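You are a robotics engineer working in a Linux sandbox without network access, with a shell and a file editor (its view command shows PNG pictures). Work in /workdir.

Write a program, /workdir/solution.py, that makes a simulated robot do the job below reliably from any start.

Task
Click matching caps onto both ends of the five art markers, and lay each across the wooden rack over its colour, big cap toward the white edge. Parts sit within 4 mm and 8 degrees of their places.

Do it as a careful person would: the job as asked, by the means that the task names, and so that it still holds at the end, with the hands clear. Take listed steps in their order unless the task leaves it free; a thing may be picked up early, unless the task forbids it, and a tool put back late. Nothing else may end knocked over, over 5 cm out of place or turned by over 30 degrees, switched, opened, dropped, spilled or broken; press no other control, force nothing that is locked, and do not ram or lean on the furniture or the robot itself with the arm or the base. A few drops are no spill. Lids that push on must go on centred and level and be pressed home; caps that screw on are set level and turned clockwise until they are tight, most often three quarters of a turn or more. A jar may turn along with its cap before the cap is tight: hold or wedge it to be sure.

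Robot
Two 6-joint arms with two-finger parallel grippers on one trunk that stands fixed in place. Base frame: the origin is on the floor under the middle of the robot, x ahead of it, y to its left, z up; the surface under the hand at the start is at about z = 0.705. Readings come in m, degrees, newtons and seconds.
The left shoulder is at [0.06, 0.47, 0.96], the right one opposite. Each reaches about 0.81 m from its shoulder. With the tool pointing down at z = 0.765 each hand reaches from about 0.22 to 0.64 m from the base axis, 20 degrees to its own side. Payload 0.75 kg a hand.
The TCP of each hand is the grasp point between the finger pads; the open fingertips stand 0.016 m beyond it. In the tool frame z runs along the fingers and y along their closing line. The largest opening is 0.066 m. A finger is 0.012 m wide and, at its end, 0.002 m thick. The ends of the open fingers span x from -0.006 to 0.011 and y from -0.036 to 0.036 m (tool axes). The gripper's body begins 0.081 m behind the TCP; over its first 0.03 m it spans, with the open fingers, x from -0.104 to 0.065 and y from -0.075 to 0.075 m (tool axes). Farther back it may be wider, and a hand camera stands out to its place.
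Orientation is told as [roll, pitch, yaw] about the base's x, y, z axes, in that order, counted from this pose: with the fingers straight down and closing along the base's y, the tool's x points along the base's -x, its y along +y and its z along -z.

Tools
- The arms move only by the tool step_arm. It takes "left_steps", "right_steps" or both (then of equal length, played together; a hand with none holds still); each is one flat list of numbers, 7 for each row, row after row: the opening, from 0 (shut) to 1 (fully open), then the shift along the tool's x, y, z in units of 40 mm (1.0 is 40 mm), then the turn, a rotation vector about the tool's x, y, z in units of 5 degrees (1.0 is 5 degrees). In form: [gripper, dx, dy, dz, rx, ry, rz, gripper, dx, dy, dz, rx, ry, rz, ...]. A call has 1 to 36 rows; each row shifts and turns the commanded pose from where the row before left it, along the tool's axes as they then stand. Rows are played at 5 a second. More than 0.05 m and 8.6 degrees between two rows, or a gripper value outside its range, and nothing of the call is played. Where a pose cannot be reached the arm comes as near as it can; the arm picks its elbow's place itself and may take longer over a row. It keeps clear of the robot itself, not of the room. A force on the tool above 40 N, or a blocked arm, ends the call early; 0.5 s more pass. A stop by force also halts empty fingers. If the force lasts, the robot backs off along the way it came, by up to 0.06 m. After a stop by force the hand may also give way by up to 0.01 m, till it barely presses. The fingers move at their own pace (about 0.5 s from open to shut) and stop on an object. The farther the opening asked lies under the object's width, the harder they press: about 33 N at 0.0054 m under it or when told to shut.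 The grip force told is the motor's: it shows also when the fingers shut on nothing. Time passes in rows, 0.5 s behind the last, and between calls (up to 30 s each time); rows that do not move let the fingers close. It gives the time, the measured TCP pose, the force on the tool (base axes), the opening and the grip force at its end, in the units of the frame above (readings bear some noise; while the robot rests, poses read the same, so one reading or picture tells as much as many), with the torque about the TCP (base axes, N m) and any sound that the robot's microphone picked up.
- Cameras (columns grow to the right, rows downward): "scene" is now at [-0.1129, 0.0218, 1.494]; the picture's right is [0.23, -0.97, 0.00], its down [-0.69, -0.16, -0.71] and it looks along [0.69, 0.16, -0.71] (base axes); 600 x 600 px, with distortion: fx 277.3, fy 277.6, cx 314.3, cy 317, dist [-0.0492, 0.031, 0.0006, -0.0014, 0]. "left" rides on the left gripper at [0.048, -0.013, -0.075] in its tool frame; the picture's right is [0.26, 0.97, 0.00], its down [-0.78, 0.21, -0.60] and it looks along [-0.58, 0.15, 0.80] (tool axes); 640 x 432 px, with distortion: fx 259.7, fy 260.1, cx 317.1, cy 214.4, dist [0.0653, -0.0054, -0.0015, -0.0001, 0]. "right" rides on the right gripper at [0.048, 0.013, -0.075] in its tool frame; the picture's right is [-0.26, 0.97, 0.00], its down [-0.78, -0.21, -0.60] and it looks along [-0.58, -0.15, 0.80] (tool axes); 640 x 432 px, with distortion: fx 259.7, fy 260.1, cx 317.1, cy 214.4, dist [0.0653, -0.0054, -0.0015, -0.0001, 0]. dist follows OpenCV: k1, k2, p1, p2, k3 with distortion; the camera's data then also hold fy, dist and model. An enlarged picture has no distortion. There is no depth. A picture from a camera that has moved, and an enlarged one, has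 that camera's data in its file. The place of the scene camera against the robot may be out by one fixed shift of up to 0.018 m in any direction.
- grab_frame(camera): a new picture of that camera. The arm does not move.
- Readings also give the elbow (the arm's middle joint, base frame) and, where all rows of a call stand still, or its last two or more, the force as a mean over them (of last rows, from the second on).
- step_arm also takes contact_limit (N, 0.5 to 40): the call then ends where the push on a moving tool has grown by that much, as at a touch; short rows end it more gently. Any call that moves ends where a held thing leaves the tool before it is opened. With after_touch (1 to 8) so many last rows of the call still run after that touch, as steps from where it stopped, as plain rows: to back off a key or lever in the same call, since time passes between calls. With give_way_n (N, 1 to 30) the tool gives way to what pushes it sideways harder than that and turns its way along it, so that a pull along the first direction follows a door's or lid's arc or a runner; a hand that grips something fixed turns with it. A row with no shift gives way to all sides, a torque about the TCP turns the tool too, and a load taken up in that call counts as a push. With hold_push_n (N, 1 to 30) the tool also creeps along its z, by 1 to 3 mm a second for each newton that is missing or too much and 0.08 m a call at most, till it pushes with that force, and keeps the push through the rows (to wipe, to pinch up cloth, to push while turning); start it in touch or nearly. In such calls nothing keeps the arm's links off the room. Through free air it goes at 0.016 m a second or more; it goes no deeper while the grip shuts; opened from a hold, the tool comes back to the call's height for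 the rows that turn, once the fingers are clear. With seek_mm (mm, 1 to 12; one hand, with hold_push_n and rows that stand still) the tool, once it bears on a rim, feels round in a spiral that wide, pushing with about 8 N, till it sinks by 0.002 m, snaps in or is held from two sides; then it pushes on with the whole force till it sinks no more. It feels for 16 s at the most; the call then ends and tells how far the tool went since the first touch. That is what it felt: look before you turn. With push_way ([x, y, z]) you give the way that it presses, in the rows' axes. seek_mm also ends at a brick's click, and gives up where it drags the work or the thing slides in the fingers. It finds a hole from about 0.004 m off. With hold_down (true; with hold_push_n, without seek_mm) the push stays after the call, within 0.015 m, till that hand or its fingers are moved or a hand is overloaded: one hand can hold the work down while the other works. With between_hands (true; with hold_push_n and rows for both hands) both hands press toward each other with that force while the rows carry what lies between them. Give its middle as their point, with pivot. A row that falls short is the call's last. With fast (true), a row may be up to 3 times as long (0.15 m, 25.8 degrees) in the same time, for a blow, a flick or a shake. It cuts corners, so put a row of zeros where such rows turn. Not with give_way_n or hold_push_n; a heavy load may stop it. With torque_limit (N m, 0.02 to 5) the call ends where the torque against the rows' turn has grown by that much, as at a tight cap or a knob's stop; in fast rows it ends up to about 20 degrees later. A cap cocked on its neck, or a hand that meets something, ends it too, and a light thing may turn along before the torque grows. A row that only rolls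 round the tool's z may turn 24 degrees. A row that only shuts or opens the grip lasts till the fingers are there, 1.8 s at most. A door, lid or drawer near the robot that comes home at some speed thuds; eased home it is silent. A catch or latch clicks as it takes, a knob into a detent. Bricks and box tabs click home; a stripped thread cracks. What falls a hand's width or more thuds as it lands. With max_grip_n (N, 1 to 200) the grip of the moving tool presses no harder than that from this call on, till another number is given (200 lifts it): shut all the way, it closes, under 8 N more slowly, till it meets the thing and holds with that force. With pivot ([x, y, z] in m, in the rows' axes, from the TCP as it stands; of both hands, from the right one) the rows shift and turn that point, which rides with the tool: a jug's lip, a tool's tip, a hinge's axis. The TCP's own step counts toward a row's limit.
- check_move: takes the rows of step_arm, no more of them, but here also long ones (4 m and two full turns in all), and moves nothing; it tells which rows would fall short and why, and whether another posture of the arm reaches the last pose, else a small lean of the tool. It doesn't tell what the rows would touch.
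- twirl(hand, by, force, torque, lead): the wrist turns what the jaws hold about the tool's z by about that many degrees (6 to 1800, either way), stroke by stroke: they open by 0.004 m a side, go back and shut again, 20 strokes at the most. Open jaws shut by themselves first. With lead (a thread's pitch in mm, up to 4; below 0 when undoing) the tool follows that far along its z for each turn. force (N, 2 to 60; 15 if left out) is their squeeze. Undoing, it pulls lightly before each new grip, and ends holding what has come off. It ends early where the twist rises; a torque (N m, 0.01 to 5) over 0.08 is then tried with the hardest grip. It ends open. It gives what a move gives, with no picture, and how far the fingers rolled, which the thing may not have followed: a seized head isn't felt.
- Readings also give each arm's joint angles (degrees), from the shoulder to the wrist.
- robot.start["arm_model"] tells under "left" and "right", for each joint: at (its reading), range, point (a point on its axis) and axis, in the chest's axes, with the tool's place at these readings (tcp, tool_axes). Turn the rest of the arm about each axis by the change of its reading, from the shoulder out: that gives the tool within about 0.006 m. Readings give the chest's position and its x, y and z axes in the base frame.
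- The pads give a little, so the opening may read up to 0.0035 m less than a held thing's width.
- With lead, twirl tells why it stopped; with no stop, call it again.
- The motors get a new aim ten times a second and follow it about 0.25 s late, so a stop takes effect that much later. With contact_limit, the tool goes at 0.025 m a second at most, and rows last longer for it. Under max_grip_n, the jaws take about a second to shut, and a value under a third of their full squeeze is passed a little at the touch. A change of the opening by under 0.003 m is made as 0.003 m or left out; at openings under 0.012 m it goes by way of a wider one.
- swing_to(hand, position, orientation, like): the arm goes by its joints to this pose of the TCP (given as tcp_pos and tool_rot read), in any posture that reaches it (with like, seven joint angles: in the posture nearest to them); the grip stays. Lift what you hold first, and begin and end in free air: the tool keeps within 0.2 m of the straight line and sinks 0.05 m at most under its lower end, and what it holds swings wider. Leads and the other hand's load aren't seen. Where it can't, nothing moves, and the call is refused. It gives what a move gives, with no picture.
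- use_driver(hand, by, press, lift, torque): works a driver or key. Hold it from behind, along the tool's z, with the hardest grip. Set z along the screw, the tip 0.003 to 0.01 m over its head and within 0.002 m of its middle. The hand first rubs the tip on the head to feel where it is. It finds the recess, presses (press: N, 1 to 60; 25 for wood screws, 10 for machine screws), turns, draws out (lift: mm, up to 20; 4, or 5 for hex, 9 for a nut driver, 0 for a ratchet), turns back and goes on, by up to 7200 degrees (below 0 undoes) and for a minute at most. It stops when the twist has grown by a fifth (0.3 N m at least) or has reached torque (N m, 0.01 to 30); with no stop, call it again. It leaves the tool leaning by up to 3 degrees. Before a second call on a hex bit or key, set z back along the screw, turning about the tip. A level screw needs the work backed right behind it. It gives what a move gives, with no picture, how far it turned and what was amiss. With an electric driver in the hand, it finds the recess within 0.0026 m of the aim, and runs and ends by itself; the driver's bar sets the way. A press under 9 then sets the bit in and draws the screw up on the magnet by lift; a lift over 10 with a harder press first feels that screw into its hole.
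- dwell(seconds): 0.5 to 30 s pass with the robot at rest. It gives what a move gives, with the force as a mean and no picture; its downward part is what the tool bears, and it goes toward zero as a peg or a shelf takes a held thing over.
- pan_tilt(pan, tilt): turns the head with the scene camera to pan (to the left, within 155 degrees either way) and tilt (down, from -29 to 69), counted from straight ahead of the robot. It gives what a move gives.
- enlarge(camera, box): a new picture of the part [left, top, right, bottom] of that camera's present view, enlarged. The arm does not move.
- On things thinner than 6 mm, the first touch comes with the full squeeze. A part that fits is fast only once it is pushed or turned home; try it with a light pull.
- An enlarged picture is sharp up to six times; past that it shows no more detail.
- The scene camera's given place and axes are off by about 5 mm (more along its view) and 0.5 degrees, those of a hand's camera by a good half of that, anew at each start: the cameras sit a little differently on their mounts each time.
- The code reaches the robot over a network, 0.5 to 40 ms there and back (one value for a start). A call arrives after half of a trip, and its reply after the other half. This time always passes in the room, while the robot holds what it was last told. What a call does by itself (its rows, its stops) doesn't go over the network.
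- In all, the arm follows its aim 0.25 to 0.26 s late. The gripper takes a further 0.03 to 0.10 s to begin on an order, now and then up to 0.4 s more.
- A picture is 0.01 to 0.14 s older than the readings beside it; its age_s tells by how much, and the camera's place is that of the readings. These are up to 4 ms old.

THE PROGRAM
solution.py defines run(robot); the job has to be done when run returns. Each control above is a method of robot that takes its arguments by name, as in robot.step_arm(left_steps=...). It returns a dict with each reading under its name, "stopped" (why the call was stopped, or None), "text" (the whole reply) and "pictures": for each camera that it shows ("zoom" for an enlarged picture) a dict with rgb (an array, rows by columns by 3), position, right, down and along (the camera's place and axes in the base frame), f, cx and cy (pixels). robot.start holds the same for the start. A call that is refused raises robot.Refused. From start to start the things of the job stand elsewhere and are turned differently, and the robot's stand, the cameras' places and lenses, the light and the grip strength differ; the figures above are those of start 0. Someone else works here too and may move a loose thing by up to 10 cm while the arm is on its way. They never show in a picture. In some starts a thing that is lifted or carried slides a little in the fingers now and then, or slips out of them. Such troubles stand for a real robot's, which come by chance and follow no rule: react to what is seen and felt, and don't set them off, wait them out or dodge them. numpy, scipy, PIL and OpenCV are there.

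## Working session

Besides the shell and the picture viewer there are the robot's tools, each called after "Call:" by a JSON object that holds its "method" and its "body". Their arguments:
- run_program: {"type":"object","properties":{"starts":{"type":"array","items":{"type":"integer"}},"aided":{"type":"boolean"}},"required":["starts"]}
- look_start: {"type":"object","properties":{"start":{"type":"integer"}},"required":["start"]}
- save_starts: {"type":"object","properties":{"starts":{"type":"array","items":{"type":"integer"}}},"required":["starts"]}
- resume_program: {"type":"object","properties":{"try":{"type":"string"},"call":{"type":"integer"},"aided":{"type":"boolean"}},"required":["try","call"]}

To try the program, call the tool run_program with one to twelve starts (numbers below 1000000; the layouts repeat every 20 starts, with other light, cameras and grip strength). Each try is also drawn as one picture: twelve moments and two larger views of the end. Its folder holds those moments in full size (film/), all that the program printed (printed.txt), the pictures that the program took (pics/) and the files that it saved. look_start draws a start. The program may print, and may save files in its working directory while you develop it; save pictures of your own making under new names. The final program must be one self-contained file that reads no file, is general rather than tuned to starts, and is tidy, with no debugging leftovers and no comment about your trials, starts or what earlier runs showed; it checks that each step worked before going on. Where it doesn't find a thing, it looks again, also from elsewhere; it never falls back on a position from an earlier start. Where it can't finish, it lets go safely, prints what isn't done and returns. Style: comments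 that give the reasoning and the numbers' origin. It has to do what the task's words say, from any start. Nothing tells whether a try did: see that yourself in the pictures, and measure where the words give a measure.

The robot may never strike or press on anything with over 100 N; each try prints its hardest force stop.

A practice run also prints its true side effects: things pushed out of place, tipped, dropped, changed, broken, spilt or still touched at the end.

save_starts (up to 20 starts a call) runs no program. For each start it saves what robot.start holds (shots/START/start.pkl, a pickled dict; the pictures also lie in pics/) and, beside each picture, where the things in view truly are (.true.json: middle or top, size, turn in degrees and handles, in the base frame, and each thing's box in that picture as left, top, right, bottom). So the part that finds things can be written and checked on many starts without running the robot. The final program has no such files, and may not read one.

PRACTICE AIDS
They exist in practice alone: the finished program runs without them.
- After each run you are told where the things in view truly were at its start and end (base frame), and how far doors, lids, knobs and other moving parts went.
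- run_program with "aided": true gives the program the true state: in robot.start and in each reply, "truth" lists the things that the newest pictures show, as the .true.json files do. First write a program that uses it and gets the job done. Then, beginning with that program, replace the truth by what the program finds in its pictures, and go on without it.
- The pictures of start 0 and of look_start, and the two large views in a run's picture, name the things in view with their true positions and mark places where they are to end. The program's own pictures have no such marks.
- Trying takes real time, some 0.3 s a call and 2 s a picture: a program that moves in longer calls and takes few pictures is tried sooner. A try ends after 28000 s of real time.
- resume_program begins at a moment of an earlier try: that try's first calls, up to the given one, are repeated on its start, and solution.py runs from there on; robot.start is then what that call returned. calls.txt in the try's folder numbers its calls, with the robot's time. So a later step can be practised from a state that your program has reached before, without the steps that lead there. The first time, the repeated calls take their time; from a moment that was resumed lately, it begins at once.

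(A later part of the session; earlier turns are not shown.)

```bash
cd /workdir; sed -n 330,700p sol.py
```

```text
            boxes = [([-40, -84, -10], [54, 84, 0])] + [([x - 4, -80, 0], [x + 4, 80, TOOTH_Z]) for x in (-28.5, 28.5)]
        else:
            boxes = [self.axis(2) / MM]
        return min(norm(X - np.clip(X, *box)).min() for box in boxes) * MM - RADIUS.get(self.kind, 0) * MM

    def shapes(self, view):
        if self.kind == 'rack':
            return [(view, lambda eye, c=c: patch_edges(c, eye, self.has), c) for c in SLOT]
        return [(view, lambda eye: lathe_edges(self.profile(), eye), self.colour)]

    def match(self, view, eye, at, reaches, play=SEARCH):
        """Fit the thing to one picture from a guess: the share of its edges found, and its pose."""
        shapes = self.shapes(view)
        fit = Fit(shapes, lambda x: [inv(eye) @ at @ twist(x)] * len(shapes), np.maximum(play, self.play), reaches)
        return fit.hits.sum() / max(fit.tried.sum(), 30), at @ twist(fit.x)

    def find_mouth(self, view, at):
        """Tell by the end that faces the camera which way round a cap lies. at: the cap's pose in the camera."""
        eye, half, r = inv(at)[:3, 3], HALF[self.kind] * MM, RADIUS[self.kind] * MM
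        end, up = np.array([np.sign(eye[0]) * half, 0, 0]), unit(eye * [0, 1, 1])
        if abs(eye[0]) - half < np.sin(22 * DEG) * norm(eye - end) or norm(eye) > 0.25:
            return

        def face(across, heights):
            points = [end + r * (a * np.cross([1, 0, 0], up) + h * up) for a in across for h in heights]
            return view.pixel(apply(at, np.array(points)))[None]
        row = np.linspace(-0.45, 0.45, 5)
        parts = face(row, (0.05, 0.2, 0.35)), face(row, (-0.4, -0.55, -0.7)), face((-0.85, 0.85), np.linspace(-0.3, 0.3, 5))
        if min(sample(view.colour(self.colour), uv).min() for uv in parts) < 0.06:
            return
        upper, lower, rim = (np.median(sample(view.luma, uv)) for uv in parts)
        depth = upper ** 2 / (lower * rim)
        trace('mouth', str(self), eye[0] > 0, round(depth, 2))
        self.mouth_seen = not 0.65 < depth < 0.85
        if self.mouth_seen and (depth < 0.75) != (eye[0] > 0):
            self.pose = self.pose @ turn(z=np.pi)


class Plan:
    """The table from above, as maps of each paint."""
    CELL = 2 * MM

    def __init__(self, view, eye):
        x, y = np.meshgrid(np.arange(0.16, 0.75, self.CELL), np.arange(-0.5, 0.5, self.CELL), indexing='ij')
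        self.points = np.dstack([x, y, np.full(x.shape, MAT + RADIUS['marker'] * MM)])
        uv = view.pixel(apply(inv(eye), self.points))
        paints = {name: (view.colour(name) - 0.15) / 0.3 for name in HUE}
        paints['white'] = (view.luma - 1.1 - view.chroma / 2) / 0.2
        paints['wood'] = np.minimum(view.colour('wood') / 0.15, (0.9 - view.luma) / 0.2)
        self.maps = {name: cv2.GaussianBlur(sample(np.clip(m, 0, 1), uv), (0, 0), 1) for name, m in paints.items()}

    def guesses(self, thing, count=4):
        """The likeliest poses of a thing, by laying its spots over the maps at every place and turn."""
        best, turns = np.full(self.points.shape[:2], -np.inf), np.zeros(self.points.shape[:2])
        for yaw in np.arange(0, 360 if thing.kind == 'rack' else 180, 6) * DEG:
            R = rot(UP * yaw)[:2, :2] * MM / self.CELL
            score = sum(sign * np.roll(self.maps[paint], -np.round(R @ (x, y)).astype(int), (0, 1))
                        for x, y, paint, sign in thing.spots())
            turns[score > best] = yaw
            best = np.maximum(best, score)
        enough = max(0.75 * best.max(), 0.35 * sum(spot[3] > 0 for spot in thing.spots()))
        for _ in range(count):
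            cell = np.unravel_index(best.argmax(), best.shape)
            if best[cell] < enough:
                return
            yield shift(*self.points[cell][:2], MAT + REST[thing.kind] * MM) @ turn(z=turns[cell])
            best[norm(self.points - self.points[cell]) < 15 * MM] = -np.inf


# ---------------------------------------------------------------- arms

def hand_points(opening):
    fingers = [[x, s * (opening / 2 + 2 + 0.37 * up), TIP_Z - up]
               for up in (0, 4, 8, 12, 16, 22, 30, 45) for x in (-2.5 - 0.33 * up, PAD_X, 7.5 + 0.21 * up) for s in (1, -1)]
    body = [[x, s * y, z] for x, y, z in ((65, 35, -68), (25, 75, -81), (-25, 75, -81), (-62, 30, -95), (-115, 30, -95))
            for s in (1, 0.5, 0, -0.5, -1)]
    return np.array(fingers + body) * MM


def grip_for(kind, way, tilt, roll=0.0):
    """Pose in the hand of a thing taken off the mat."""
    r = RADIUS[kind]
    depth = ((r - 0.8 - (r + 2) * abs(np.sin(roll))) / np.cos(roll) - 5 * abs(np.sin(tilt))) / np.cos(tilt)
    return inv(turn(z=(way > 0) * np.pi) @ turn(y=np.pi) @ turn(y=tilt) @ shift(-PAD_X * MM, 0, (depth - TIP_Z) * MM))


def hand_at(place, grip, roll):
    return place @ turn(x=roll) @ inv(grip)


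def seat(kind):
    """The end of the barrel that takes this cap, in the marker's frame, with x pointing outward."""
    return turn(z=(kind == 'small') * np.pi) @ shift(HALF['marker'] * MM)


def marker_in(kind, grip):
    """The marker's pose in a hand that holds it by this cap."""
    return grip @ shift(HALF[kind] * MM) @ turn(z=np.pi) @ inv(seat(kind))


def slot(colour):
    return shift(0, SLOT[colour] * MM, SEATED * MM)


class Arm:
    JOINTS = [0, 1, 3, 4, 5, 6]
    SLACK = np.array([0.1, 1.2, 0.3, 0.05, 0.15, 0.05]) * DEG
    LEARN = np.array([0.25, 0.5, 0.35, 0.3, 0.3, 0.3])
    EASE = np.array([3, 0.001, 0.7, 1.5, 1.5, 1.5]) * DEG
    STIFFNESS = np.array([155, 265, 227, 80, 200, 60])
    LOCAL = np.r_[[1.5 * MM] * 3, [0.4 * DEG] * 3]

    def __init__(self, side, start):
        model, chest = start['arm_model'][side], np.array(start['chest position'])
        self.side = side
        self.zero = np.array(model['at'])[self.JOINTS] * DEG
        self.range = np.array(model['range'])[self.JOINTS] * DEG
        self.points = np.array(model['point'])[self.JOINTS] + chest
        self.axes = unit(np.array(model['axis'])[self.JOINTS])
        self.tool = pose(square(np.array(model['tool_axes']).T), np.array(model['tcp']) + chest)
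        self.wrist = apply(inv(self.tool), self.points[4])
        self.upper, self.fore = norm(self.points[2] - self.points[1]), norm(self.points[4] - self.points[2])
        self.read(start)
        self.aim, self.opening = self.q.copy(), FULL_OPEN
        self.sag, self.slack = np.array([0, -1.1, -0.3, 0, 0, 0]) * DEG, self.SLACK.copy()
        self.eye = inv(self.tcp) @ View(start['pictures'][side], side).pose
        self.error = np.zeros(21)
        self.cov = np.diag(np.r_[[2 * DEG] * 6, [3 * MM] * 3, [0.5 * DEG] * 3, [8 * MM] * 3, self.LOCAL] ** 2)
        self.seen_at = self.q.copy()
        self.holds, self.grip, self.knows_fingers = None, None, False
        self.outward = 1 if side == 'left' else -1

    def read(self, reply):
        R = Rotation.from_euler('xyz', reply[self.side + '_tool_rot'], degrees=True).as_matrix() @ np.diag([-1, 1, -1])
        self.tcp = pose(R, reply[self.side + '_tcp_pos'])
        self.q = self.polish(self.tcp, np.array(reply[self.side + '_joint angles'])[self.JOINTS] * DEG)
        self.width = reply[self.side + '_gripper_width'] / MM

    def chain(self, q):
        T, axes, points = np.eye(4), [], []
        for axis, point, angle in zip(self.axes, self.points, q - self.zero):
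            axes.append(T[:3, :3] @ axis)
            points.append(apply(T, point))
            R = rot(axis * angle)
            T = T @ pose(R, point - R @ point)
        T, axes = T @ self.tool, np.array(axes)
        return T, np.vstack([np.cross(axes, T[:3, 3] - np.array(points)).T, axes.T])

    def polish(self, T, q):
        for _ in range(4):
            now, J = self.chain(q)
            miss = np.r_[T[:3, 3] - now[:3, 3], rotvec(T[:3, :3] @ now[:3, :3].T)]
            q = q + np.linalg.solve(J.T @ J + 1e-6 * np.eye(6), J.T @ miss)
        return q

    def model(self, q, error):
        return shift(*error[12:15]) @ self.chain(q + error[:6])[0] @ twist(error[6:12] + error[15:])

    def nearness(self, q):
        return np.exp(-np.sum(((q - self.seen_at) / (np.array([20, 20, 20, 60, 60, 90]) * DEG)) ** 2))

    def hand(self, q=None):
        q = self.q if q is None else q
        return self.model(q, np.r_[self.error[:15], self.error[15:] * self.nearness(q)])

    def solve(self, H, exact=True):
        """Joint angles that put the hand at H, or None."""
        T = shift(*-self.error[12:15]) @ H @ inv(twist(self.error[6:12]))
        w = apply(T, self.wrist) - self.points[1]
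        d, a, b = norm(w), self.upper, self.fore
        if not 0.1 < d < a + b - 2 * MM:
            return None
        slope = np.arctan2(np.hypot(*w[:2]), w[2])
        upper = slope - np.arccos((a * a + d * d - b * b) / (2 * a * d))
        fore = slope + np.arccos((b * b + d * d - a * a) / (2 * b * d))
        shoulder = upper - 11.3 * DEG
        q = np.array([np.arctan2(w[1], w[0]) * np.sign(self.axes[0, 2]), shoulder, fore - shoulder, 0, 0, 0])
        straight, J = self.chain(q)
        roll, pitch, spin = J[3:, 3:].T
        B = np.c_[roll, pitch, np.cross(roll, pitch)]
        q[3:] = Rotation.from_matrix(B.T @ T[:3, :3] @ straight[:3, :3].T @ B).as_euler('XYX') * [1, 1, np.sign(roll @ spin)]
        if exact:
            q = self.polish(T, q)
            T = T @ inv(twist(self.error[15:] * self.nearness(q - self.error[:6])))
            q = self.polish(T, q)
        q = q - self.error[:6]
        return q if self.room(q) > 0 else None

    def room(self, q):
        return np.minimum(q - self.range[:, 0], self.range[:, 1] - q).min()

    def outline(self):
        """Points on the hand and on what it holds, in the tool frame."""
        load = [apply(self.grip, self.holds.axis(2))] if self.holds else []
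        return np.vstack([hand_points(self.opening)] + load)

    def doubt(self):
        """Covariance of the hand's true pose about the modelled one."""
        keep = np.r_[np.ones(15), np.full(6, self.nearness(self.q))]
        self.error = self.error * keep
        self.cov = self.cov * np.outer(keep, keep) + np.diag(np.r_[np.zeros(15), (1.05 - keep[15:] ** 2) * self.LOCAL ** 2])
        self.seen_at = self.q.copy()
        H = self.hand()
        J = jacobian(lambda e: between(H, self.model(self.q, e)), self.error)
        return J, J @ self.cov @ J.T

    def learn(self, J, before, offset, after):
        seen = self.hand() @ twist(offset)
        gain = self.cov @ J.T @ np.linalg.inv(before)
        self.cov = self.cov - gain @ (before - after) @ gain.T
        for _ in range(3):
            self.error = self.error + gain @ between(self.hand(), seen)


class Job:
    def __init__(self, robot):
        self.robot, self.reply, self.plain = robot, robot.start, robot.start['pictures']
        self.left, self.right = self.arms = [Arm(side, robot.start) for side in SIDES]
        self.rack = Thing('rack', None)
        self.markers = [Thing('marker', colour) for colour in HUE]
        self.caps = {(kind, colour): Thing(kind, colour) for kind in END for colour in HUE}
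        self.head, self.levelled, self.clicked = None, False, False

    def loose(self):
        """All that is neither in a hand nor on a marker."""
        caps = [self.caps[kind, marker.colour] for marker in self.markers for kind in END if kind not in marker.has]
        return [thing for thing in [self.rack] + self.markers + caps if all(thing is not arm.holds for arm in self.arms)]

    def lying(self):
        return [thing for thing in self.loose() if thing.seen]

    # ------------------------------------------------------------ moving

    def call(self, control, **arguments):
        self.reply = getattr(self.robot, control)(**arguments)
        for arm in self.arms:
            arm.read(self.reply)
        self.clicked |= 'snap' in str(self.reply.get('heard'))
        trace('call', self, control)
        return self.reply

    def drive(self, aims, speed=25 * MM, rest=0):
        """aims: {arm: joint angles to command}."""
        count = 1
        for arm, aim in aims.items():
            way = norm(arm.chain(aim)[0][:3, 3] - arm.chain(arm.aim)[0][:3, 3])
            count = max(count, int(max(way / speed, np.abs(aim - arm.aim).sum() / (8 * DEG))) + 1)
        rows, share = {}, np.r_[np.linspace(0, 1, count + 1), np.ones(rest)]
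        for arm, aim in aims.items():
            path = np.array([arm.chain(arm.aim + (aim - arm.aim) * s)[0] for s in share])
            path[:, :3, 3] = np.outer(1 - share, path[0, :3, 3]) + np.outer(share, path[-1, :3, 3])
            lowest = (path[:, 2, :3] @ arm.outline().T).min(1)
            path[:, 2, 3] += np.maximum(lowest[0] * (1 - share) + lowest[-1] * share - lowest, 0)
            rows[arm] = np.array([np.r_[arm.opening / FULL_OPEN, between(A, B) / np.repeat([40 * MM, 5 * DEG], 3)]
                                  for A, B in zip(path, path[1:])])
            arm.aim = aim.copy()
        for i in range(0, count + rest, 36):
            reply = self.call('step_arm', **{arm.side + '_steps': r[i:i + 36].ravel().tolist() for arm, r in rows.items()})
            if reply['stopped']:
                for arm in aims:
                    arm.aim = arm.q.copy()
                raise Trouble(reply['stopped'])
        for arm in self.arms:
            if arm.holds and arm.width < 8:
                raise Trouble(f'the {arm.holds} has left the hand')

    def swing(self, arm, H):
        q = arm.solve(H)
        T = arm.chain(q)[0]
        angles = Rotation.from_matrix(T[:3, :3] @ DOWN[:3, :3]).as_euler('xyz', degrees=True)
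        self.call('swing_to', hand=arm.side, position=T[:3, 3].tolist(), orientation=angles.tolist(),
                  like=np.insert(q / DEG, 2, 0).tolist())
        arm.aim = q

    def go(self, goals, **options):
        """goals: {arm: joint angles to arrive at}."""
        if any(q is None for q in goals.values()):
            raise Trouble('out of reach')
        way = {arm: np.clip((q - arm.q) / (0.12 * DEG), -1, 1) for arm, q in goals.items()}
        self.drive({arm: q + arm.sag + arm.slack * way[arm] for arm, q in goals.items()}, **options)
        for arm, q in goals.items():
            short = np.clip(q - arm.q, -DEG, DEG)
            arm.sag += arm.LEARN * short
            arm.slack = np.clip(arm.slack + arm.LEARN / 2 * short * way[arm], arm.SLACK / 2, arm.SLACK * 1.4)

    def move(self, hands, **options):
        self.go({arm: arm.solve(H) for arm, H in hands.items()}, **options)

    def correct(self, arms, miss):
        """One small step of the arms that takes the weighted miss(joint angles) toward zero."""
        q = np.concatenate([arm.q for arm in arms])
        ease, step = np.tile(Arm.EASE, len(arms)), np.zeros(len(q))
        J = jacobian(lambda x: miss(*x.reshape(-1, 6)), q)
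        for _ in range(2):
            step -= np.linalg.solve(J.T @ J + np.diag(ease ** -2), J.T @ miss(*(q + step).reshape(-1, 6)))
        self.go(dict(zip(arms, (q + step).reshape(-1, 6))), speed=4 * MM, rest=1)

    def settle(self, arm, H, tolerance):
        scale = np.r_[0.2 * MM * np.array(tolerance), [0.6 * DEG] * 3]
        for k in range(8):
            miss = between(H, arm.hand())
            if norm(miss[:3] / MM / tolerance) < 1 and norm(miss[3:]) < 1.5 * DEG:
                break
            q = arm.solve(H)
            if q is None or abs(q[1] - arm.q[1]) > 0.6 * DEG:
                self.go({arm: q}, speed=8 * MM, rest=1)
            else:
                self.correct([arm], lambda q: between(H, arm.hand(q)) / scale)
        trace('settle', arm, k, between(H, arm.hand()))

    def jaws(self, arm, opening):
        arm.opening = opening
        self.drive({arm: arm.aim}, rest=2)

    def let_go(self, arm):
        """Open just enough and draw the fingers back along their length."""
        arm.holds = None
        self.jaws(arm, 23)
        self.move({arm: arm.hand() @ shift(z=-0.02)}, speed=6 * MM)
        self.move({arm: shift(z=0.02) @ arm.hand() @ shift(z=-0.035)})

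    def aside(self, arm):
        """Where a hand is out of the other's way and out of the head's view: with a load, still over the mat."""
        if not arm.holds:
            return shift(0.3, 0.5 * arm.outward, 0.95) @ DOWN
        H = arm.hand()
        H[:3, 3] = np.clip(H[0, 3], 0.33, 0.45), 0.24 * arm.outward, 0.79
        return H

    def make_room(self, *arms):
        far = {arm: self.aside(arm) for arm in arms if norm(self.aside(arm)[:3, 3] - arm.hand()[:3, 3]) > 0.04}
        if far:
            self.move(far)

    # ------------------------------------------------------------ looking

    def picture(self, camera, middle=None, size=None):
        """A plain picture, or an enlarged square about a direction (both as tangents of the view angle)."""
        if middle is None:
            reply = self.robot.grab_frame(camera=camera)
        else:
            plain = self.plain[camera]
            size = round(size * plain['f'])
            corner = np.multiply(middle, plain['f']) + [plain['cx'], plain['cy']] - size / 2
            left, top = np.clip(corner, 0, np.array(plain['rgb'].shape[1::-1]) - size).astype(int).tolist()
            reply = self.robot.enlarge(camera=camera, box=[left, top, left + size, top + size])
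        picture, = reply['pictures'].values()
        trace('picture', self, camera, picture, reply)
        return picture

    def wrist_view(self, arm):
        view = View(self.picture(arm.side), arm.side)
        if not arm.knows_fingers and not arm.holds:
            fit = Fit([(view, lambda eye: finger_edges(arm.width), None)], lambda x: [inv(arm.eye) @ twist(x)],
                      [4 * MM] * 3 + [0.15 * DEG] * 3, [16, 8, 4, 2])
            trace('fingers', arm.side, fit.hits, fit.tried, fit.x / UNITS)
            if fit.hits[0] > 0.6 * fit.tried[0]:
                arm.eye, arm.knows_fingers = inv(twist(fit.x)) @ arm.eye, True
        return view

    def close_up(self, point):
        X = apply(inv(self.head), point)
        return View(self.picture('scene', X[:2] / X[2], 0.36), 'scene')

    def overview(self):
        """Three enlarged pictures of the table, joined into one."""
        f, centre, joined = 1250, np.array([850, 250]), np.zeros((600, 1700, 3), np.uint8)
        for across in (-0.44, 0.44, 0):
            tile = self.picture('scene', (across, 0.04), 0.48)
            scale = f / tile['f']
            cv2.warpAffine(tile['rgb'], np.c_[scale * np.eye(2), centre - scale * np.array([tile['cx'], tile['cy']])],
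```

```bash
cd /workdir; sed -n '700,$p' sol.py; cat dbg.py; cat solution.py
```

```text
            cv2.warpAffine(tile['rgb'], np.c_[scale * np.eye(2), centre - scale * np.array([tile['cx'], tile['cy']])],
                           joined.shape[1::-1], joined, cv2.INTER_CUBIC, cv2.BORDER_TRANSPARENT)
        return View({**tile, 'rgb': joined, 'f': f, 'cx': centre[0], 'cy': centre[1]}, 'scene')

    def survey(self):
        self.make_room(*self.arms)
        view = self.overview()
        if self.head is None:
            self.head = view.pose
        plan = Plan(view, self.head)
        for thing in self.loose():
            self.locate(thing, view, plan)
        if not self.levelled and len(self.lying()) > 8:
            self.level(view)

    def locate(self, thing, view, plan):
        """Confirm a thing where it was, or else search the whole table for it."""
        if thing.pose is not None:
            share, at = thing.match(view, self.head, thing.pose, (8, 4, 3))
            if share > GOOD[thing.kind]:
                thing.pose, thing.seen = at, True
                trace('same', self, thing, round(share, 2))
                return
        flips = (0, np.pi) if thing.kind == 'marker' else (0,)
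        found = [thing.match(view, self.head, at @ turn(z=flip), (10, 5, 3)) for at in plan.guesses(thing) for flip in flips]
        share, at = max(found, key=lambda match: match[0], default=(0, None))
        thing.seen = share > ENOUGH[thing.kind]
        trace('found', str(thing), np.round([f[0] for f in found], 2), at is not None and at[:3, 3] / MM)
        if thing.seen:
            thing.pose, thing.mouth_seen = at, False

    def level(self, view):
        """Correct the head camera's height and lean by the known sizes of what lies on the level mat."""
        things = self.lying()
        shapes, owners = zip(*[(shape, i) for i, thing in enumerate(things) for shape in thing.shapes(view)])

        def poses(x):
            head = pose(rot([x[0], x[1], 0]) @ self.head[:3, :3], self.head[:3, 3] + UP * x[2])
            return head, [thing.pose @ twist(d) for thing, d in zip(things, x[3:].reshape(-1, 6))]

        def place(x):
            head, at = poses(x)
            return [inv(head) @ at[i] for i in owners]
        play = [np.maximum(thing.play, 5 * SEARCH) for thing in things]
        fit = Fit(shapes, place, np.r_[0.5 * DEG, 0.5 * DEG, 12 * MM, np.ravel(play)], (5, 3, 3))
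        trace('level', fit.x[:3] / [DEG, DEG, MM], np.sqrt(np.diag(fit.cov))[:3] / [DEG, DEG, MM], np.round(fit.hits / fit.tried, 2))
        self.head, at = poses(fit.x)
        for thing, T in zip(things, at):
            thing.pose = T
        self.levelled = True

    def camera(self, name):
        if name == 'scene':
            return self.head
        arm = self.arms[SIDES.index(name)]
        return arm.hand() @ arm.eye

    def rough_offset(self, arm, view, cov):
        """Of many possible errors of the hand, the one that lays most coloured spots on their colour."""
        errors = np.random.default_rng(0).multivariate_normal(np.zeros(6), cov, 4000)
        score = -0.05 * np.sum(errors @ np.linalg.inv(cov) * errors, 1)
        for colour in HUE:
            spots = [apply(thing.pose, np.array([x, y, 0]) * MM)
                     for thing in self.lying() for x, y, paint, sign in thing.spots() if paint == colour and sign > 0]
            X = apply(inv(arm.hand()), np.reshape(spots, (-1, 3)))
            X = X[(apply(inv(arm.eye), X)[:, 2] > 0.05) & (norm(X) < 0.3)]
            if len(X):
                X = apply(inv(arm.eye), X - errors[:, None, :3] - np.cross(errors[:, None, 3:], X))
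                uv = view.pixel(X)
                glow = cv2.GaussianBlur(np.clip(view.colour(colour) / 0.4, 0, 1), (0, 0), 5)
                score += np.sum(sample(glow, uv) * view.inside(uv), 1)
        return errors[score.argmax()]

    def observe(self, views, arms, reaches=(12, 8, 5, 3)):
        """Fit hands, what they hold and what lies about to pictures of one moment."""
        doubts = {arm: arm.doubt() for arm in arms}
        hands = {arm: arm.hand() for arm in arms}
        holder = {arm.holds: arm for arm in arms if arm.holds}
        shapes, owners = [], []
        for view in views:
            for thing in self.lying() + list(holder):
                at = hands[holder[thing]] @ holder[thing].grip if thing in holder else thing.pose
                X = apply(inv(self.camera(view.camera)) @ at, thing.axis())
                if view.inside(view.pixel(X[X[:, 2] > 0.03])).any() and (view.camera == 'scene' or norm(X).min() < 0.35):
                    for shape in thing.shapes(view):
                        shapes.append(shape)
                        owners.append(thing)
        if not shapes:
            return {}, {}
        blocks = {arm: doubts[arm][1] for arm in arms}
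        for thing in owners:
            blocks[thing] = np.diag((IN_HAND if thing in holder else thing.play) ** 2)
        ends = np.cumsum([len(b) for b in blocks.values()])
        part = {key: slice(end - len(b), end) for (key, b), end in zip(blocks.items(), ends)}

        def poses(x):
            at = {arm: hands[arm] @ twist(x[part[arm]]) for arm in arms}
            for thing in dict.fromkeys(owners):
                d = x[part[thing]]
                at[thing] = at[holder[thing]] @ nudged(holder[thing].grip, d) if thing in holder else thing.pose @ twist(d)
            return at

        def place(x):
            at = poses(x)
            eyes = {'scene': inv(self.head), **{arm.side: inv(at[arm] @ arm.eye) for arm in arms}}
            return [eyes[shape[0].camera] @ at[thing] for shape, thing in zip(shapes, owners)]
        guess = np.zeros(ends[-1])
        if len(views) == 1 and np.trace(blocks[arms[0]][:3, :3]) > (6 * MM) ** 2:
            guess[:6] = self.rough_offset(arms[0], views[0], blocks[arms[0]])
            reaches = (16,) + reaches
        fit = Fit(shapes, place, block_diag(*blocks.values()), reaches, guess)
        for arm in arms:
            arm.learn(*doubts[arm], fit.x[part[arm]], fit.cov[part[arm], part[arm]])
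            if arm.holds in part:
                arm.grip = nudged(arm.grip, fit.x[part[arm.holds]])
        trace('observe', fit, part, shapes, owners)
        own = {thing: np.array([owner is thing for owner in owners]) for thing in owners}
        return poses(fit.x), {thing: fit.hits[k].sum() / max(fit.tried[k].sum(), 30) for thing, k in own.items()}

    def sight(self, arm, thing):
        """Where a lying thing is, by the wrist camera."""
        view = self.wrist_view(arm)
        at, share = self.observe([view], [arm])
        trace('sight', str(thing), round(share.get(thing, 0), 2))
        for cap in self.caps.values():
            if share.get(cap, 0) > 0.6 and cap is not arm.holds and not cap.mouth_seen:
                cap.find_mouth(view, inv(self.camera(arm.side)) @ at[cap])
        if share.get(thing, 0) < 0.3:
            raise Trouble(f'the {thing} is not where it was')
        return at[thing]

    # ------------------------------------------------------------ planning

    def strain(self, arm, H, opening=None, target=None):
        """How awkward a hand pose is: about 1 is fine, over 10 isn't to be tried."""
        q = arm.solve(H, exact=False)
        if q is None or q[2] < 27 * DEG or arm.room(q) < 5 * DEG:
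            return np.inf
        strain = max(46 - q[2] / DEG, 0) ** 2 / 100 + max(15 - arm.room(q) / DEG, 0) ** 2 / 50
        if opening is not None:
            points = apply(H, hand_points(opening))
            near = [thing.distance(points) for thing in self.lying()
                    if thing is not target and norm(thing.pose[:3, 3] - H[:3, 3]) < 0.25]
            gap = min(near + [points[-25:, 2].min() - MAT - 15 * MM]) / MM
            strain += max(4 - gap, 0) ** 2 / 4
        return strain

    def grasps(self, arm, thing):
        """Ways to take a lying thing, as (strain, grip, roll)."""
        found = []
        for way in (1, -1) if thing.kind == 'marker' else (1,):
            for tilt in np.arange(-35, 36, 5) * DEG:
                options = []
                for roll in np.arange(-25, 26, 5) * DEG:
                    grip = grip_for(thing.kind, way, tilt, roll)
                    strain = self.strain(arm, hand_at(thing.pose, grip, roll), 2 * RADIUS[thing.kind] + 10, thing)
                    options.append((strain + (tilt / (25 * DEG)) ** 2 + (roll / (13 * DEG)) ** 2, grip, roll))
                found.append(min(options, key=first))
        return sorted(found, key=first)

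    def berth(self, arm, place, grip, target=None):
        """The easiest roll for laying a held thing at a place, as (strain, roll)."""
        return min((self.strain(arm, hand_at(place, grip, roll), 23, target) + (roll / (25 * DEG)) ** 2, roll)
                   for roll in np.arange(-35, 36, 5) * DEG)

    # ------------------------------------------------------------ handling

    def peek(self, arm, thing):
        """Look at a thing and its neighbours from beyond one end."""
        def strain(H):
            return self.strain(arm, H) + 10 * (1 + H[2, 2])
        H = min((hand_at(thing.pose, grip_for(thing.kind, way, tilt * DEG), roll * DEG) @ shift(z=-0.1)
                 for way in (1, -1) for tilt in (-20, -30) for roll in range(-40, 41, 10)), key=strain)
        arm.opening = FULL_OPEN
        self.move({arm: H}, rest=1)
        self.sight(arm, thing)

    def pick(self, arm, thing, grip, roll):
        arm.opening = 2 * RADIUS[thing.kind] + 10
        above = hand_at(thing.pose, grip, roll) @ shift(z=-0.035)
        self.move({arm: shift(z=0.02) @ above @ shift(z=-0.02)})
        self.move({arm: above}, rest=1)
        H = hand_at(self.sight(arm, thing), grip, roll)
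        self.move({arm: H @ shift(z=-8 * MM)}, speed=10 * MM)
        self.settle(arm, H, (1.5, 2, 0.8))
        arm.holds, arm.grip = thing, grip
        self.jaws(arm, 0)
        self.move({arm: shift(z=0.06) @ H}, speed=15 * MM, rest=1)
        self.observe([self.wrist_view(arm)], [arm])

    def put(self, arm, place, roll):
        self.move({arm: hand_at(shift(z=12 * MM) @ place, arm.grip, roll)}, speed=12 * MM)
        self.settle(arm, hand_at(shift(z=6 * MM) @ place, arm.grip, roll), (2, 2, 3))
        self.settle(arm, hand_at(shift(z=1 * MM) @ place, arm.grip, roll), (1.5, 1.5, 1.2))
        arm.holds.pose = place
        self.let_go(arm)

    def shelve(self, arm):
        marker = arm.holds
        self.make_room(*(other for other in self.arms if other is not arm))
        place = self.rack.pose @ slot(marker.colour)
        strain, roll = self.berth(arm, place, arm.grip)
        trace('shelve', arm.side, strain, roll / DEG)
        self.move({arm: hand_at(shift(z=0.055) @ place, arm.grip, roll)})
        self.move({arm: hand_at(shift(z=0.035) @ place, arm.grip, roll)}, rest=1)
        self.put(arm, self.sight(arm, self.rack) @ slot(marker.colour), roll)
        self.rack.has.add(marker.colour)

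    # ------------------------------------------------------------ capping

    def offset(self, left=None, right=None):
        """The cap's mouth against the marker's end: gap to home, two shifts and two tilts."""
        kind = self.right.holds.kind
        end = self.left.hand(left) @ self.left.grip @ seat(kind)
        mouth = inv(end) @ self.right.hand(right) @ self.right.grip @ shift(HALF[kind] * MM)
        return np.r_[mouth[:3, 3], -mouth[1:3, 0]]

    def advance(self, gap, stray=1.8):
        """Bring the cap onto the marker's axis at this gap (mm); tell whether it got there."""
        scale = np.array([0.3 * MM, 0.1 * MM, 0.1 * MM, 0.2 * DEG, 0.2 * DEG])
        for _ in range(4):
            self.correct(self.arms, lambda left, right: (self.offset(left, right) - [gap * MM, 0, 0, 0, 0]) / scale)
            off = self.offset() / MM
            trace('advance', gap, off[:3], self.offset()[3:] / DEG)
            if abs(off[0] - gap) < 2.5 and norm(off[1:3]) < stray:
                return True
        return off[0] - gap < 4

    def watch(self):
        end = self.left.hand() @ self.left.grip @ seat(self.right.holds.kind)
        views = [self.wrist_view(arm) for arm in self.arms] + [self.close_up(end[:3, 3])]
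        self.observe(views, self.arms)
        trace('watch', self.offset()[:3] / MM, self.offset()[3:] / DEG)

    def meeting(self, kind, yaw, left_grip, right_grip):
        end = shift(*MEETING) @ turn(z=yaw)
        return {self.left: end @ turn(x=-48 * DEG) @ inv(seat(kind)) @ inv(left_grip),
                self.right: end @ turn(x=45 * DEG) @ shift((NIB[kind] + 25 + HALF[kind]) * MM) @ turn(z=np.pi) @ inv(right_grip)}

    def meet(self):
        kind = self.right.holds.kind
        options = [(yaw, self.meeting(kind, yaw * DEG, self.left.grip, self.right.grip)) for yaw in range(-30, 31, 10)]
        yaw, hands = min(options, key=lambda o: (o[0] / 20) ** 2 + sum(self.strain(arm, H) for arm, H in o[1].items()))
        trace('meet', yaw)
        self.move({arm: shift(0, 0.07 * arm.outward, 0.02) @ H for arm, H in hands.items()})
        self.move(hands, speed=12 * MM)
        for arm, H in hands.items():
            self.settle(arm, H, (4, 4, 4))
        self.advance(NIB[kind] + 15, 4)

    def slide_on(self):
        kind = self.right.holds.kind
        self.advance(NIB[kind] + 7)
        self.watch()
        self.advance(NIB[kind] + 4, 1.2)
        for gaps in (np.linspace(NIB[kind] + 1, NIB[kind] - 5, 3), np.linspace(NIB[kind] - 6, GUIDE[kind], 5)):
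            if not all(self.advance(gap) for gap in gaps):
                return False
            self.watch()
        return True

    def press(self):
        """Push cap and marker together, ever harder, until they click."""
        end = self.left.hand() @ self.left.grip @ seat(self.right.holds.kind)
        start, per_newton = {arm: arm.aim.copy() for arm in self.arms}, {}
        for arm in self.arms:
            push = end[:3, 0] * arm.outward
            per_newton[arm] = arm.chain(arm.q)[1].T @ np.r_[push, np.cross(end[:3, 3] - arm.hand()[:3, 3], push)] / arm.STIFFNESS
        self.clicked = False
        for force in range(2, 36, 2):
            self.drive({arm: start[arm] + per_newton[arm] * force for arm in self.arms}, speed=3 * MM, rest=1)
            trace('press', force, self.offset()[:3] / MM, self.offset()[3:] / DEG, self.reply['left_contact_force'], self.reply['right_contact_force'])
            if self.clicked or (force >= 10 and self.offset()[0] > 4 * MM):
                break
        self.drive({arm: arm.q + arm.sag for arm in self.arms}, speed=8 * MM, rest=1)
        return self.clicked

    def click(self):
        self.meet()
        for _ in range(3):
            if self.slide_on() and self.press():
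                self.left.holds.has.add(self.right.holds.kind)
                return
        raise Trouble(f'the {self.right.holds} does not click on')

    # ------------------------------------------------------------ the job

    def fetch(self, arm, thing, later=lambda grip: 0):
        """Pick a thing up with the grasp that is easiest now and later."""
        for _ in range(4):
            try:
                if not thing.seen:
                    break
                if not arm.knows_fingers or (thing.kind in END and not thing.mouth_seen):
                    self.peek(arm, thing)
                strain, grip, roll = min(((now + later(grip), grip, roll) for now, grip, roll in self.grasps(arm, thing)), key=first)
                trace('plan', str(thing), round(strain, 1), 'tilt', round(np.arcsin(grip[2, 0]) / DEG), 'way', round(grip[0, 0]), 'roll', round(roll / DEG))
                if strain == np.inf:
                    break
                return self.pick(arm, thing, grip, roll)
            except Trouble as trouble:
                print(f'{trouble}: looking again')
                self.withdraw(arm)
                self.survey()
        raise Trouble(f'the {thing} could not be picked up')

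    def withdraw(self, arm):
        """Leave whatever a hand was doing, upward."""
        if arm.holds and arm.width < 8:
            arm.holds = None
        if not arm.holds:
            self.jaws(arm, max(arm.width + 8, 23) if arm.width < 50 else FULL_OPEN)
        if arm.hand()[2, 3] < 0.78:
            self.move({arm: shift(z=0.79 - arm.hand()[2, 3]) @ arm.hand()})

    def finish(self, marker):
        left, right = self.arms
        place = self.rack.pose @ slot(marker.colour)
        caps = [self.caps[kind, marker.colour] for kind in END if kind not in marker.has]
        for cap in caps:
            if not cap.mouth_seen:
                self.peek(right, cap)

        def by_barrel(grip):
            return self.berth(left, place, grip, marker)[0]

        def by_cap(cap, grip):
            return HANDOVER + self.berth(right, place, marker_in(cap.kind, grip), marker)[0]
        ease = {cap: min(now + by_cap(cap, grip) for now, grip, _ in self.grasps(right, cap)) for cap in caps}
        caps.sort(key=ease.get, reverse=True)
        self.make_room(right)
        self.fetch(left, marker, lambda grip: min(by_barrel(grip), ease[caps[-1]]))
        for cap in caps:
            self.make_room(left)
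            stay = by_barrel(left.grip) if cap is caps[-1] else 0
            self.fetch(right, cap, lambda grip: min(stay, by_cap(cap, grip)) if stay > HANDOVER else 0)
            self.click()
            if stay > by_cap(cap, right.grip):
                right.holds, right.grip = marker, marker_in(cap.kind, right.grip)
                self.let_go(left)
            else:
                self.let_go(right)
        self.shelve(left if left.holds else right)

    def work(self):
        for arm in self.arms:
            self.swing(arm, self.aside(arm))
        self.call('pan_tilt', pan=0, tilt=53)
        for _ in range(5):
            self.survey()
            trace('checkpoint', self)
            self.step()
        self.survey()

    def step(self):
        todo = [marker for marker in self.markers if marker.colour not in self.rack.has]
        self.finish(max(todo, key=lambda marker: norm((self.rack.pose @ slot(marker.colour))[:3, 3] - self.left.points[1])))
import sol, pickle, cv2, numpy as np, os, time
from sol import *
np.set_printoptions(precision=2,suppress=True,linewidth=250)
class Dbg:
    def __init__(s,draw=True):
        s.out=open('out.txt','w'); s.log=[]; s.n=0; s.npic=0; s.draw=draw; os.makedirs('fits',exist_ok=True); sol.trace=s; sol.print=lambda *a:(s.p('PRINT',*a),print(*a))
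    def p(s,*a): print(f'[{s.n}]',*a,file=s.out,flush=True)
    def __call__(s,kind,*a):
        if kind=='call':
            j,c=a; s.n+=1; r=j.reply
            s.log.append(dict(n=s.n,kind='call',r={k:v for k,v in r.items() if k not in('pictures','truth')},aim={x.side:x.aim.copy() for x in j.arms},q={x.side:x.q.copy() for x in j.arms}))
            if r['stopped']: s.p('STOPPED',r['stopped'],extra(r))
            for k in r:
                if k=='heard': s.p('SOUND',r[k])
        elif kind=='picture':
            j,cam,pic,r=a; s.n+=1
            s.log.append(dict(n=s.n,kind='pic',cam=cam,pic={k:v for k,v in pic.items() if k!='rgb'},truth=r.get('truth'),hand={x.side:x.hand() for x in j.arms},eye={x.side:x.eye for x in j.arms},grip={x.side:x.grip for x in j.arms}))
        elif kind=='settle': s.p('settle',a[0].side,a[1],a[2][:3]/MM,a[2][3:]/DEG)
        elif kind=='observe':
            f,part,shapes,owners=a; sd=np.sqrt(np.diag(f.cov)); o=[]
            for k,sl in part.items():
                n=sl.stop-sl.start; u=np.r_[[MM]*3,[DEG]*3][:n]
                if isinstance(k,Arm): o.append(f'{k.side} {f.x[sl]/u} ')
                if n==5: o.append(f'<{k}> {f.x[sl]/u} '+' '.join(f'{sh[0].camera[0]}{h}/{t}' for sh,w,h,t in zip(shapes,owners,f.hits,f.tried) if w is k))
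            s.p('obs',*o,'hits',f.hits.sum(),f.tried.sum())
        elif kind=='checkpoint': s.check(a[0])
        elif kind=='same':
            j,t,sh=a
            if t.kind=='rack' or t.colour in j.rack.has: s.p('same',t,sh,(between(j.rack.pose@slot(t.colour),t.pose)/UNITS) if t.colour else np.r_[t.pose[:3,3]/MM,t.pose[2,:2]/DEG])
        elif kind=='fit':
            if s.draw and len(a[0])>1 and len(a[3].x)!=6: draw(f'fits/{s.n:03d}',*a)
        else: s.p(kind,*a)
    def check(s,job):
        r=job.robot; job.robot=None; pickle.dump(job,open(f'ck{s.n}.pkl','wb')); job.robot=r; s.p('CHECKPOINT')
    def resume(s,robot,run,n):
        j=pickle.load(open(f'/workdir/runs/{run}/ck{n}.pkl','rb')); j.robot=robot; s.n=n; return j
    def save(s,job): pickle.dump(dict(log=s.log,arms=job.arms,lying=job.lying(),head=job.head),open('log.pkl','wb'))
def draw(name,shapes,Ts,found,fit=None,sc=1.5):
    views=list({id(x[0]):x[0] for x in shapes}.values())
    for k,v in enumerate(views):
        im=cv2.resize(v.raw[...,::-1],None,fx=sc,fy=sc,interpolation=cv2.INTER_CUBIC).copy()
        for (vv,ed,col),T,f in zip(shapes,Ts,found):
            if vv is not v: continue
            X=apply(T,ed(inv(T)[:3,3])[:,:3])
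            for p in v.pixel(X[X[:,2]>0.02]):
                if np.abs(p).max()<5000: cv2.circle(im,tuple(np.round((p+.5)*sc-.5).astype(int)),1,(255,255,0),-1)
            for p in f[1]: cv2.circle(im,tuple(np.round((p+.5)*sc-.5).astype(int)),1,(0,0,255) if col!='red' else (0,255,255),-1)
        cv2.imwrite(name+('' if k==0 else f'_{k}')+'.jpg',im,[1,90])
def true_things(truth):
    tr={t['name']:t for t in truth}; out=[]
    def ly(t,yaw,z): return pose(rot([0,0,yaw*DEG]),[*t['centre'][:2],z])
    for c in HUE:
        t=tr.get(f'{c} art marker')
        if t: out.append(Thing('marker',c,ly(t,t['yaw']-5+180,.7215)@shift(-0.0175)))
        for k in('big','small'):
            t=tr.get(f'{k} {c} art marker cap')
            if t: out.append(Thing(k,c,ly(t,t['yaw']+(180 if k=='small' else 0),MAT+(.008 if k=='big' else .007))))
    t=tr['wooden marker rack']; out.append(Thing('rack',None,ly(t,t['yaw'],.724)@shift(-.007)))
    return out

import json
def load_pic(f):
    p=json.load(open(f[:-4]+'.json')); p['rgb']=cv2.imread(f)[...,::-1].copy(); return p

def rel(j,kind=None):
    L,R=j.arms; kind=R.holds.kind; M=L.hand()@L.grip@turn(z=(kind=='small')*np.pi); C=R.hand()@R.grip@shift(HALF[kind]*MM)@turn(z=np.pi)
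    p=apply(inv(M),C[:3,3]); a=M[:3,:3].T@C[:3,0]; B=R.hand()[:3,:3].T@M[:3,:3]
    return f'x {p[0]/MM:.1f} lat {(B@[0,p[1],p[2]])[1:]/MM} ang {(B@[0,a[1],a[2]])[1:]/DEG} gL {L.grip[:3,3]/MM} gR {R.grip[:3,3]/MM} pitch {L.grip[2,0]/DEG:.1f} {R.grip[2,0]/DEG:.1f}'
def extra(r): return [l for l in r['text'].split('\n') if not l.startswith(('left','right','chest','head','clock'))]
import sys; sys.path.insert(0,'/workdir')
from dbg import *
def run(robot):
    d=Dbg(); j=Job(robot)
    try: j.work()
    finally: d.save(j)
```

```bash
cd /workdir; ls runs | tail -15; grep -E "\] (sight|plan|shelve|meet|SOUND|PRINT)" runs/017_start0/out.txt | tr '\n' ';' | cut -c1-4500; echo; grep -E "\] same" runs/017_start0/out.txt | tail -12; cat tt.py; cat ts.py
```

```text
012_start0
013_start0
014_start0
015_start0
016_start0
016_start1
016_start2
016_start3
016_start4
016_start5
016_start6
016_start7
016_start8
016_start9
017_start0
[8] sight big purple cap 1.0;[11] sight small purple cap 1.0;[15] sight purple marker 0.75;[15] plan purple marker 0.3 tilt 5 way 1 roll 0;[18] sight purple marker 0.86;[28] plan big purple cap 0.0 tilt 5 way 1 roll 0;[32] sight big purple cap 0.97;[37] meet 0;[68] SOUND snap;[73] plan small purple cap 0.0 tilt 0 way 1 roll 0;[76] sight small purple cap 1.0;[83] meet 0;[117] SOUND snap;[122] shelve left 0.26733338871447054 -10.0;[125] sight rack 0.56;[136] plan blue marker 0.1 tilt 5 way 1 roll 0;[139] sight blue marker 0.84;[145] plan big blue cap 0.0 tilt 0 way 1 roll 0;[149] sight big blue cap 1.0;[157] meet 0;[187] SOUND snap;[192] plan small blue cap 0.0 tilt 0 way 1 roll 0;[195] sight small blue cap 1.0;[201] meet 0;[234] SOUND snap;[239] shelve left 0.039999999999999994 -5.0;[242] sight rack 0.47;[261] plan green marker 0.0 tilt 0 way 1 roll 0;[264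] sight green marker 0.84;[274] plan big green cap 0.8 tilt 15 way 1 roll -5;[278] sight big green cap 1.0;[284] meet 0;[320] SOUND snap;[325] plan small green cap 0.0 tilt 0 way 1 roll 0;[328] sight small green cap 0.94;[333] meet 0;[366] SOUND snap;[371] shelve left 0.0 0.0;[374] sight rack 0.42;[385] plan yellow marker 0.0 tilt 0 way 1 roll 0;[388] sight yellow marker 0.87;[394] plan big yellow cap 0.0 tilt 0 way 1 roll 0;[398] sight big yellow cap 1.0;[403] meet 0;[433] SOUND snap;[438] plan small yellow cap 0.0 tilt 0 way 1 roll 0;[441] sight small yellow cap 1.0;[448] meet 0;[482] SOUND snap;[487] shelve left 0.0 0.0;[490] sight rack 0.39;[502] plan red marker 0.0 tilt 0 way 1 roll 0;[505] sight red marker 0.77;[511] plan big red cap 0.0 tilt 0 way 1 roll 0;[515] sight big red cap 1.0;[521] meet 0;[554] SOUND snap;[559] plan small red cap 0.0 tilt 0 way 1 roll 0;[562] sight small red cap 1.0;[567] meet 0;[598] SOUND snap;[603] shelve left 0.0 0.0;[606] sight rack 0.41;

[136] same rack 0.67 [448.26  92.71 724.56   0.15  -0.93]
[261] same rack 0.64 [449.28  91.92 724.41  -0.03  -1.59]
[385] same rack 0.61 [448.42  91.77 724.29   0.27  -0.46]
import sys,pickle,numpy as np
L=[l.split() for l in open(f'runs/{sys.argv[1]}/calls.txt')]; t=0; S={}
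for n,s,_,c in L:
    S.setdefault(c,[]).append(float(s)-t); t=float(s)
for c,v in S.items(): print(c,len(v),round(sum(v)),np.percentile(v,[10,50,90,100]).round(1))
import sys,glob,time
from dbg import *
import sol
def tr(kind,*a):
    if kind in('level','fingers','sight'): print(' ',kind,*a)
    if kind=='mouth': print('   ',*a,end=';')
    if kind=='observe': f=a[0]; print('  obs',f.x[:6]/UNITS,f.hits.sum(),f.tried.sum())
sol.trace=tr
class Fake:
    def __init__(s,run):
        s.log=pickle.load(open(f'runs/{run}/log.pkl','rb')); s.pics=[load_pic(f) for f in sorted(glob.glob(f'runs/{run}/pics/*.png'))[4:]]
        s.start=pickle.load(open(f'shots/{run.split("start")[1]}/start.pkl','rb')); z=s.pics; z[1],z[2]=z[2],z[1]
    def enlarge(s,**k): return {'pictures':{'x':s.pics.pop(0)}}
    grab_frame=enlarge
for st in map(int,sys.argv[1:]):
    r=Fake(f'016_start{st}'); j=Job(r); j.make_room=lambda *a:0; print('start',st); t0=time.time(); j.survey()
    T={str(t):t for t in r.log['lying']}; E=np.array([t.pose[:3,3]-T[str(t)].pose[:3,3] for t in j.lying()])/MM
    print('  n',len(E),'rack',E[0],rotvec(j.rack.pose[:3,:3].T@turn(z=np.arctan2(j.rack.pose[1,0],j.rack.pose[0,0]))[:3,:3])/DEG,'markers',E[1:6].mean(0),'caps',E[6:].mean(0),E[6:].std(0),round(time.time()-t0,1))
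    last=None
    for e in r.log['log']:
        if e['kind']=='call': last=e['r']
        elif e['cam']!='scene':
            for a in j.arms: a.read(last)
            a=j.arms[SIDES.index(e['cam'])]
            for c in j.caps.values(): c.mouth_seen=False
            try: j.sight(a,j.rack)
            except Trouble: pass
    print('  mouths y',[int(np.sign(c.pose[1,0])) for c in j.caps.values()])
```

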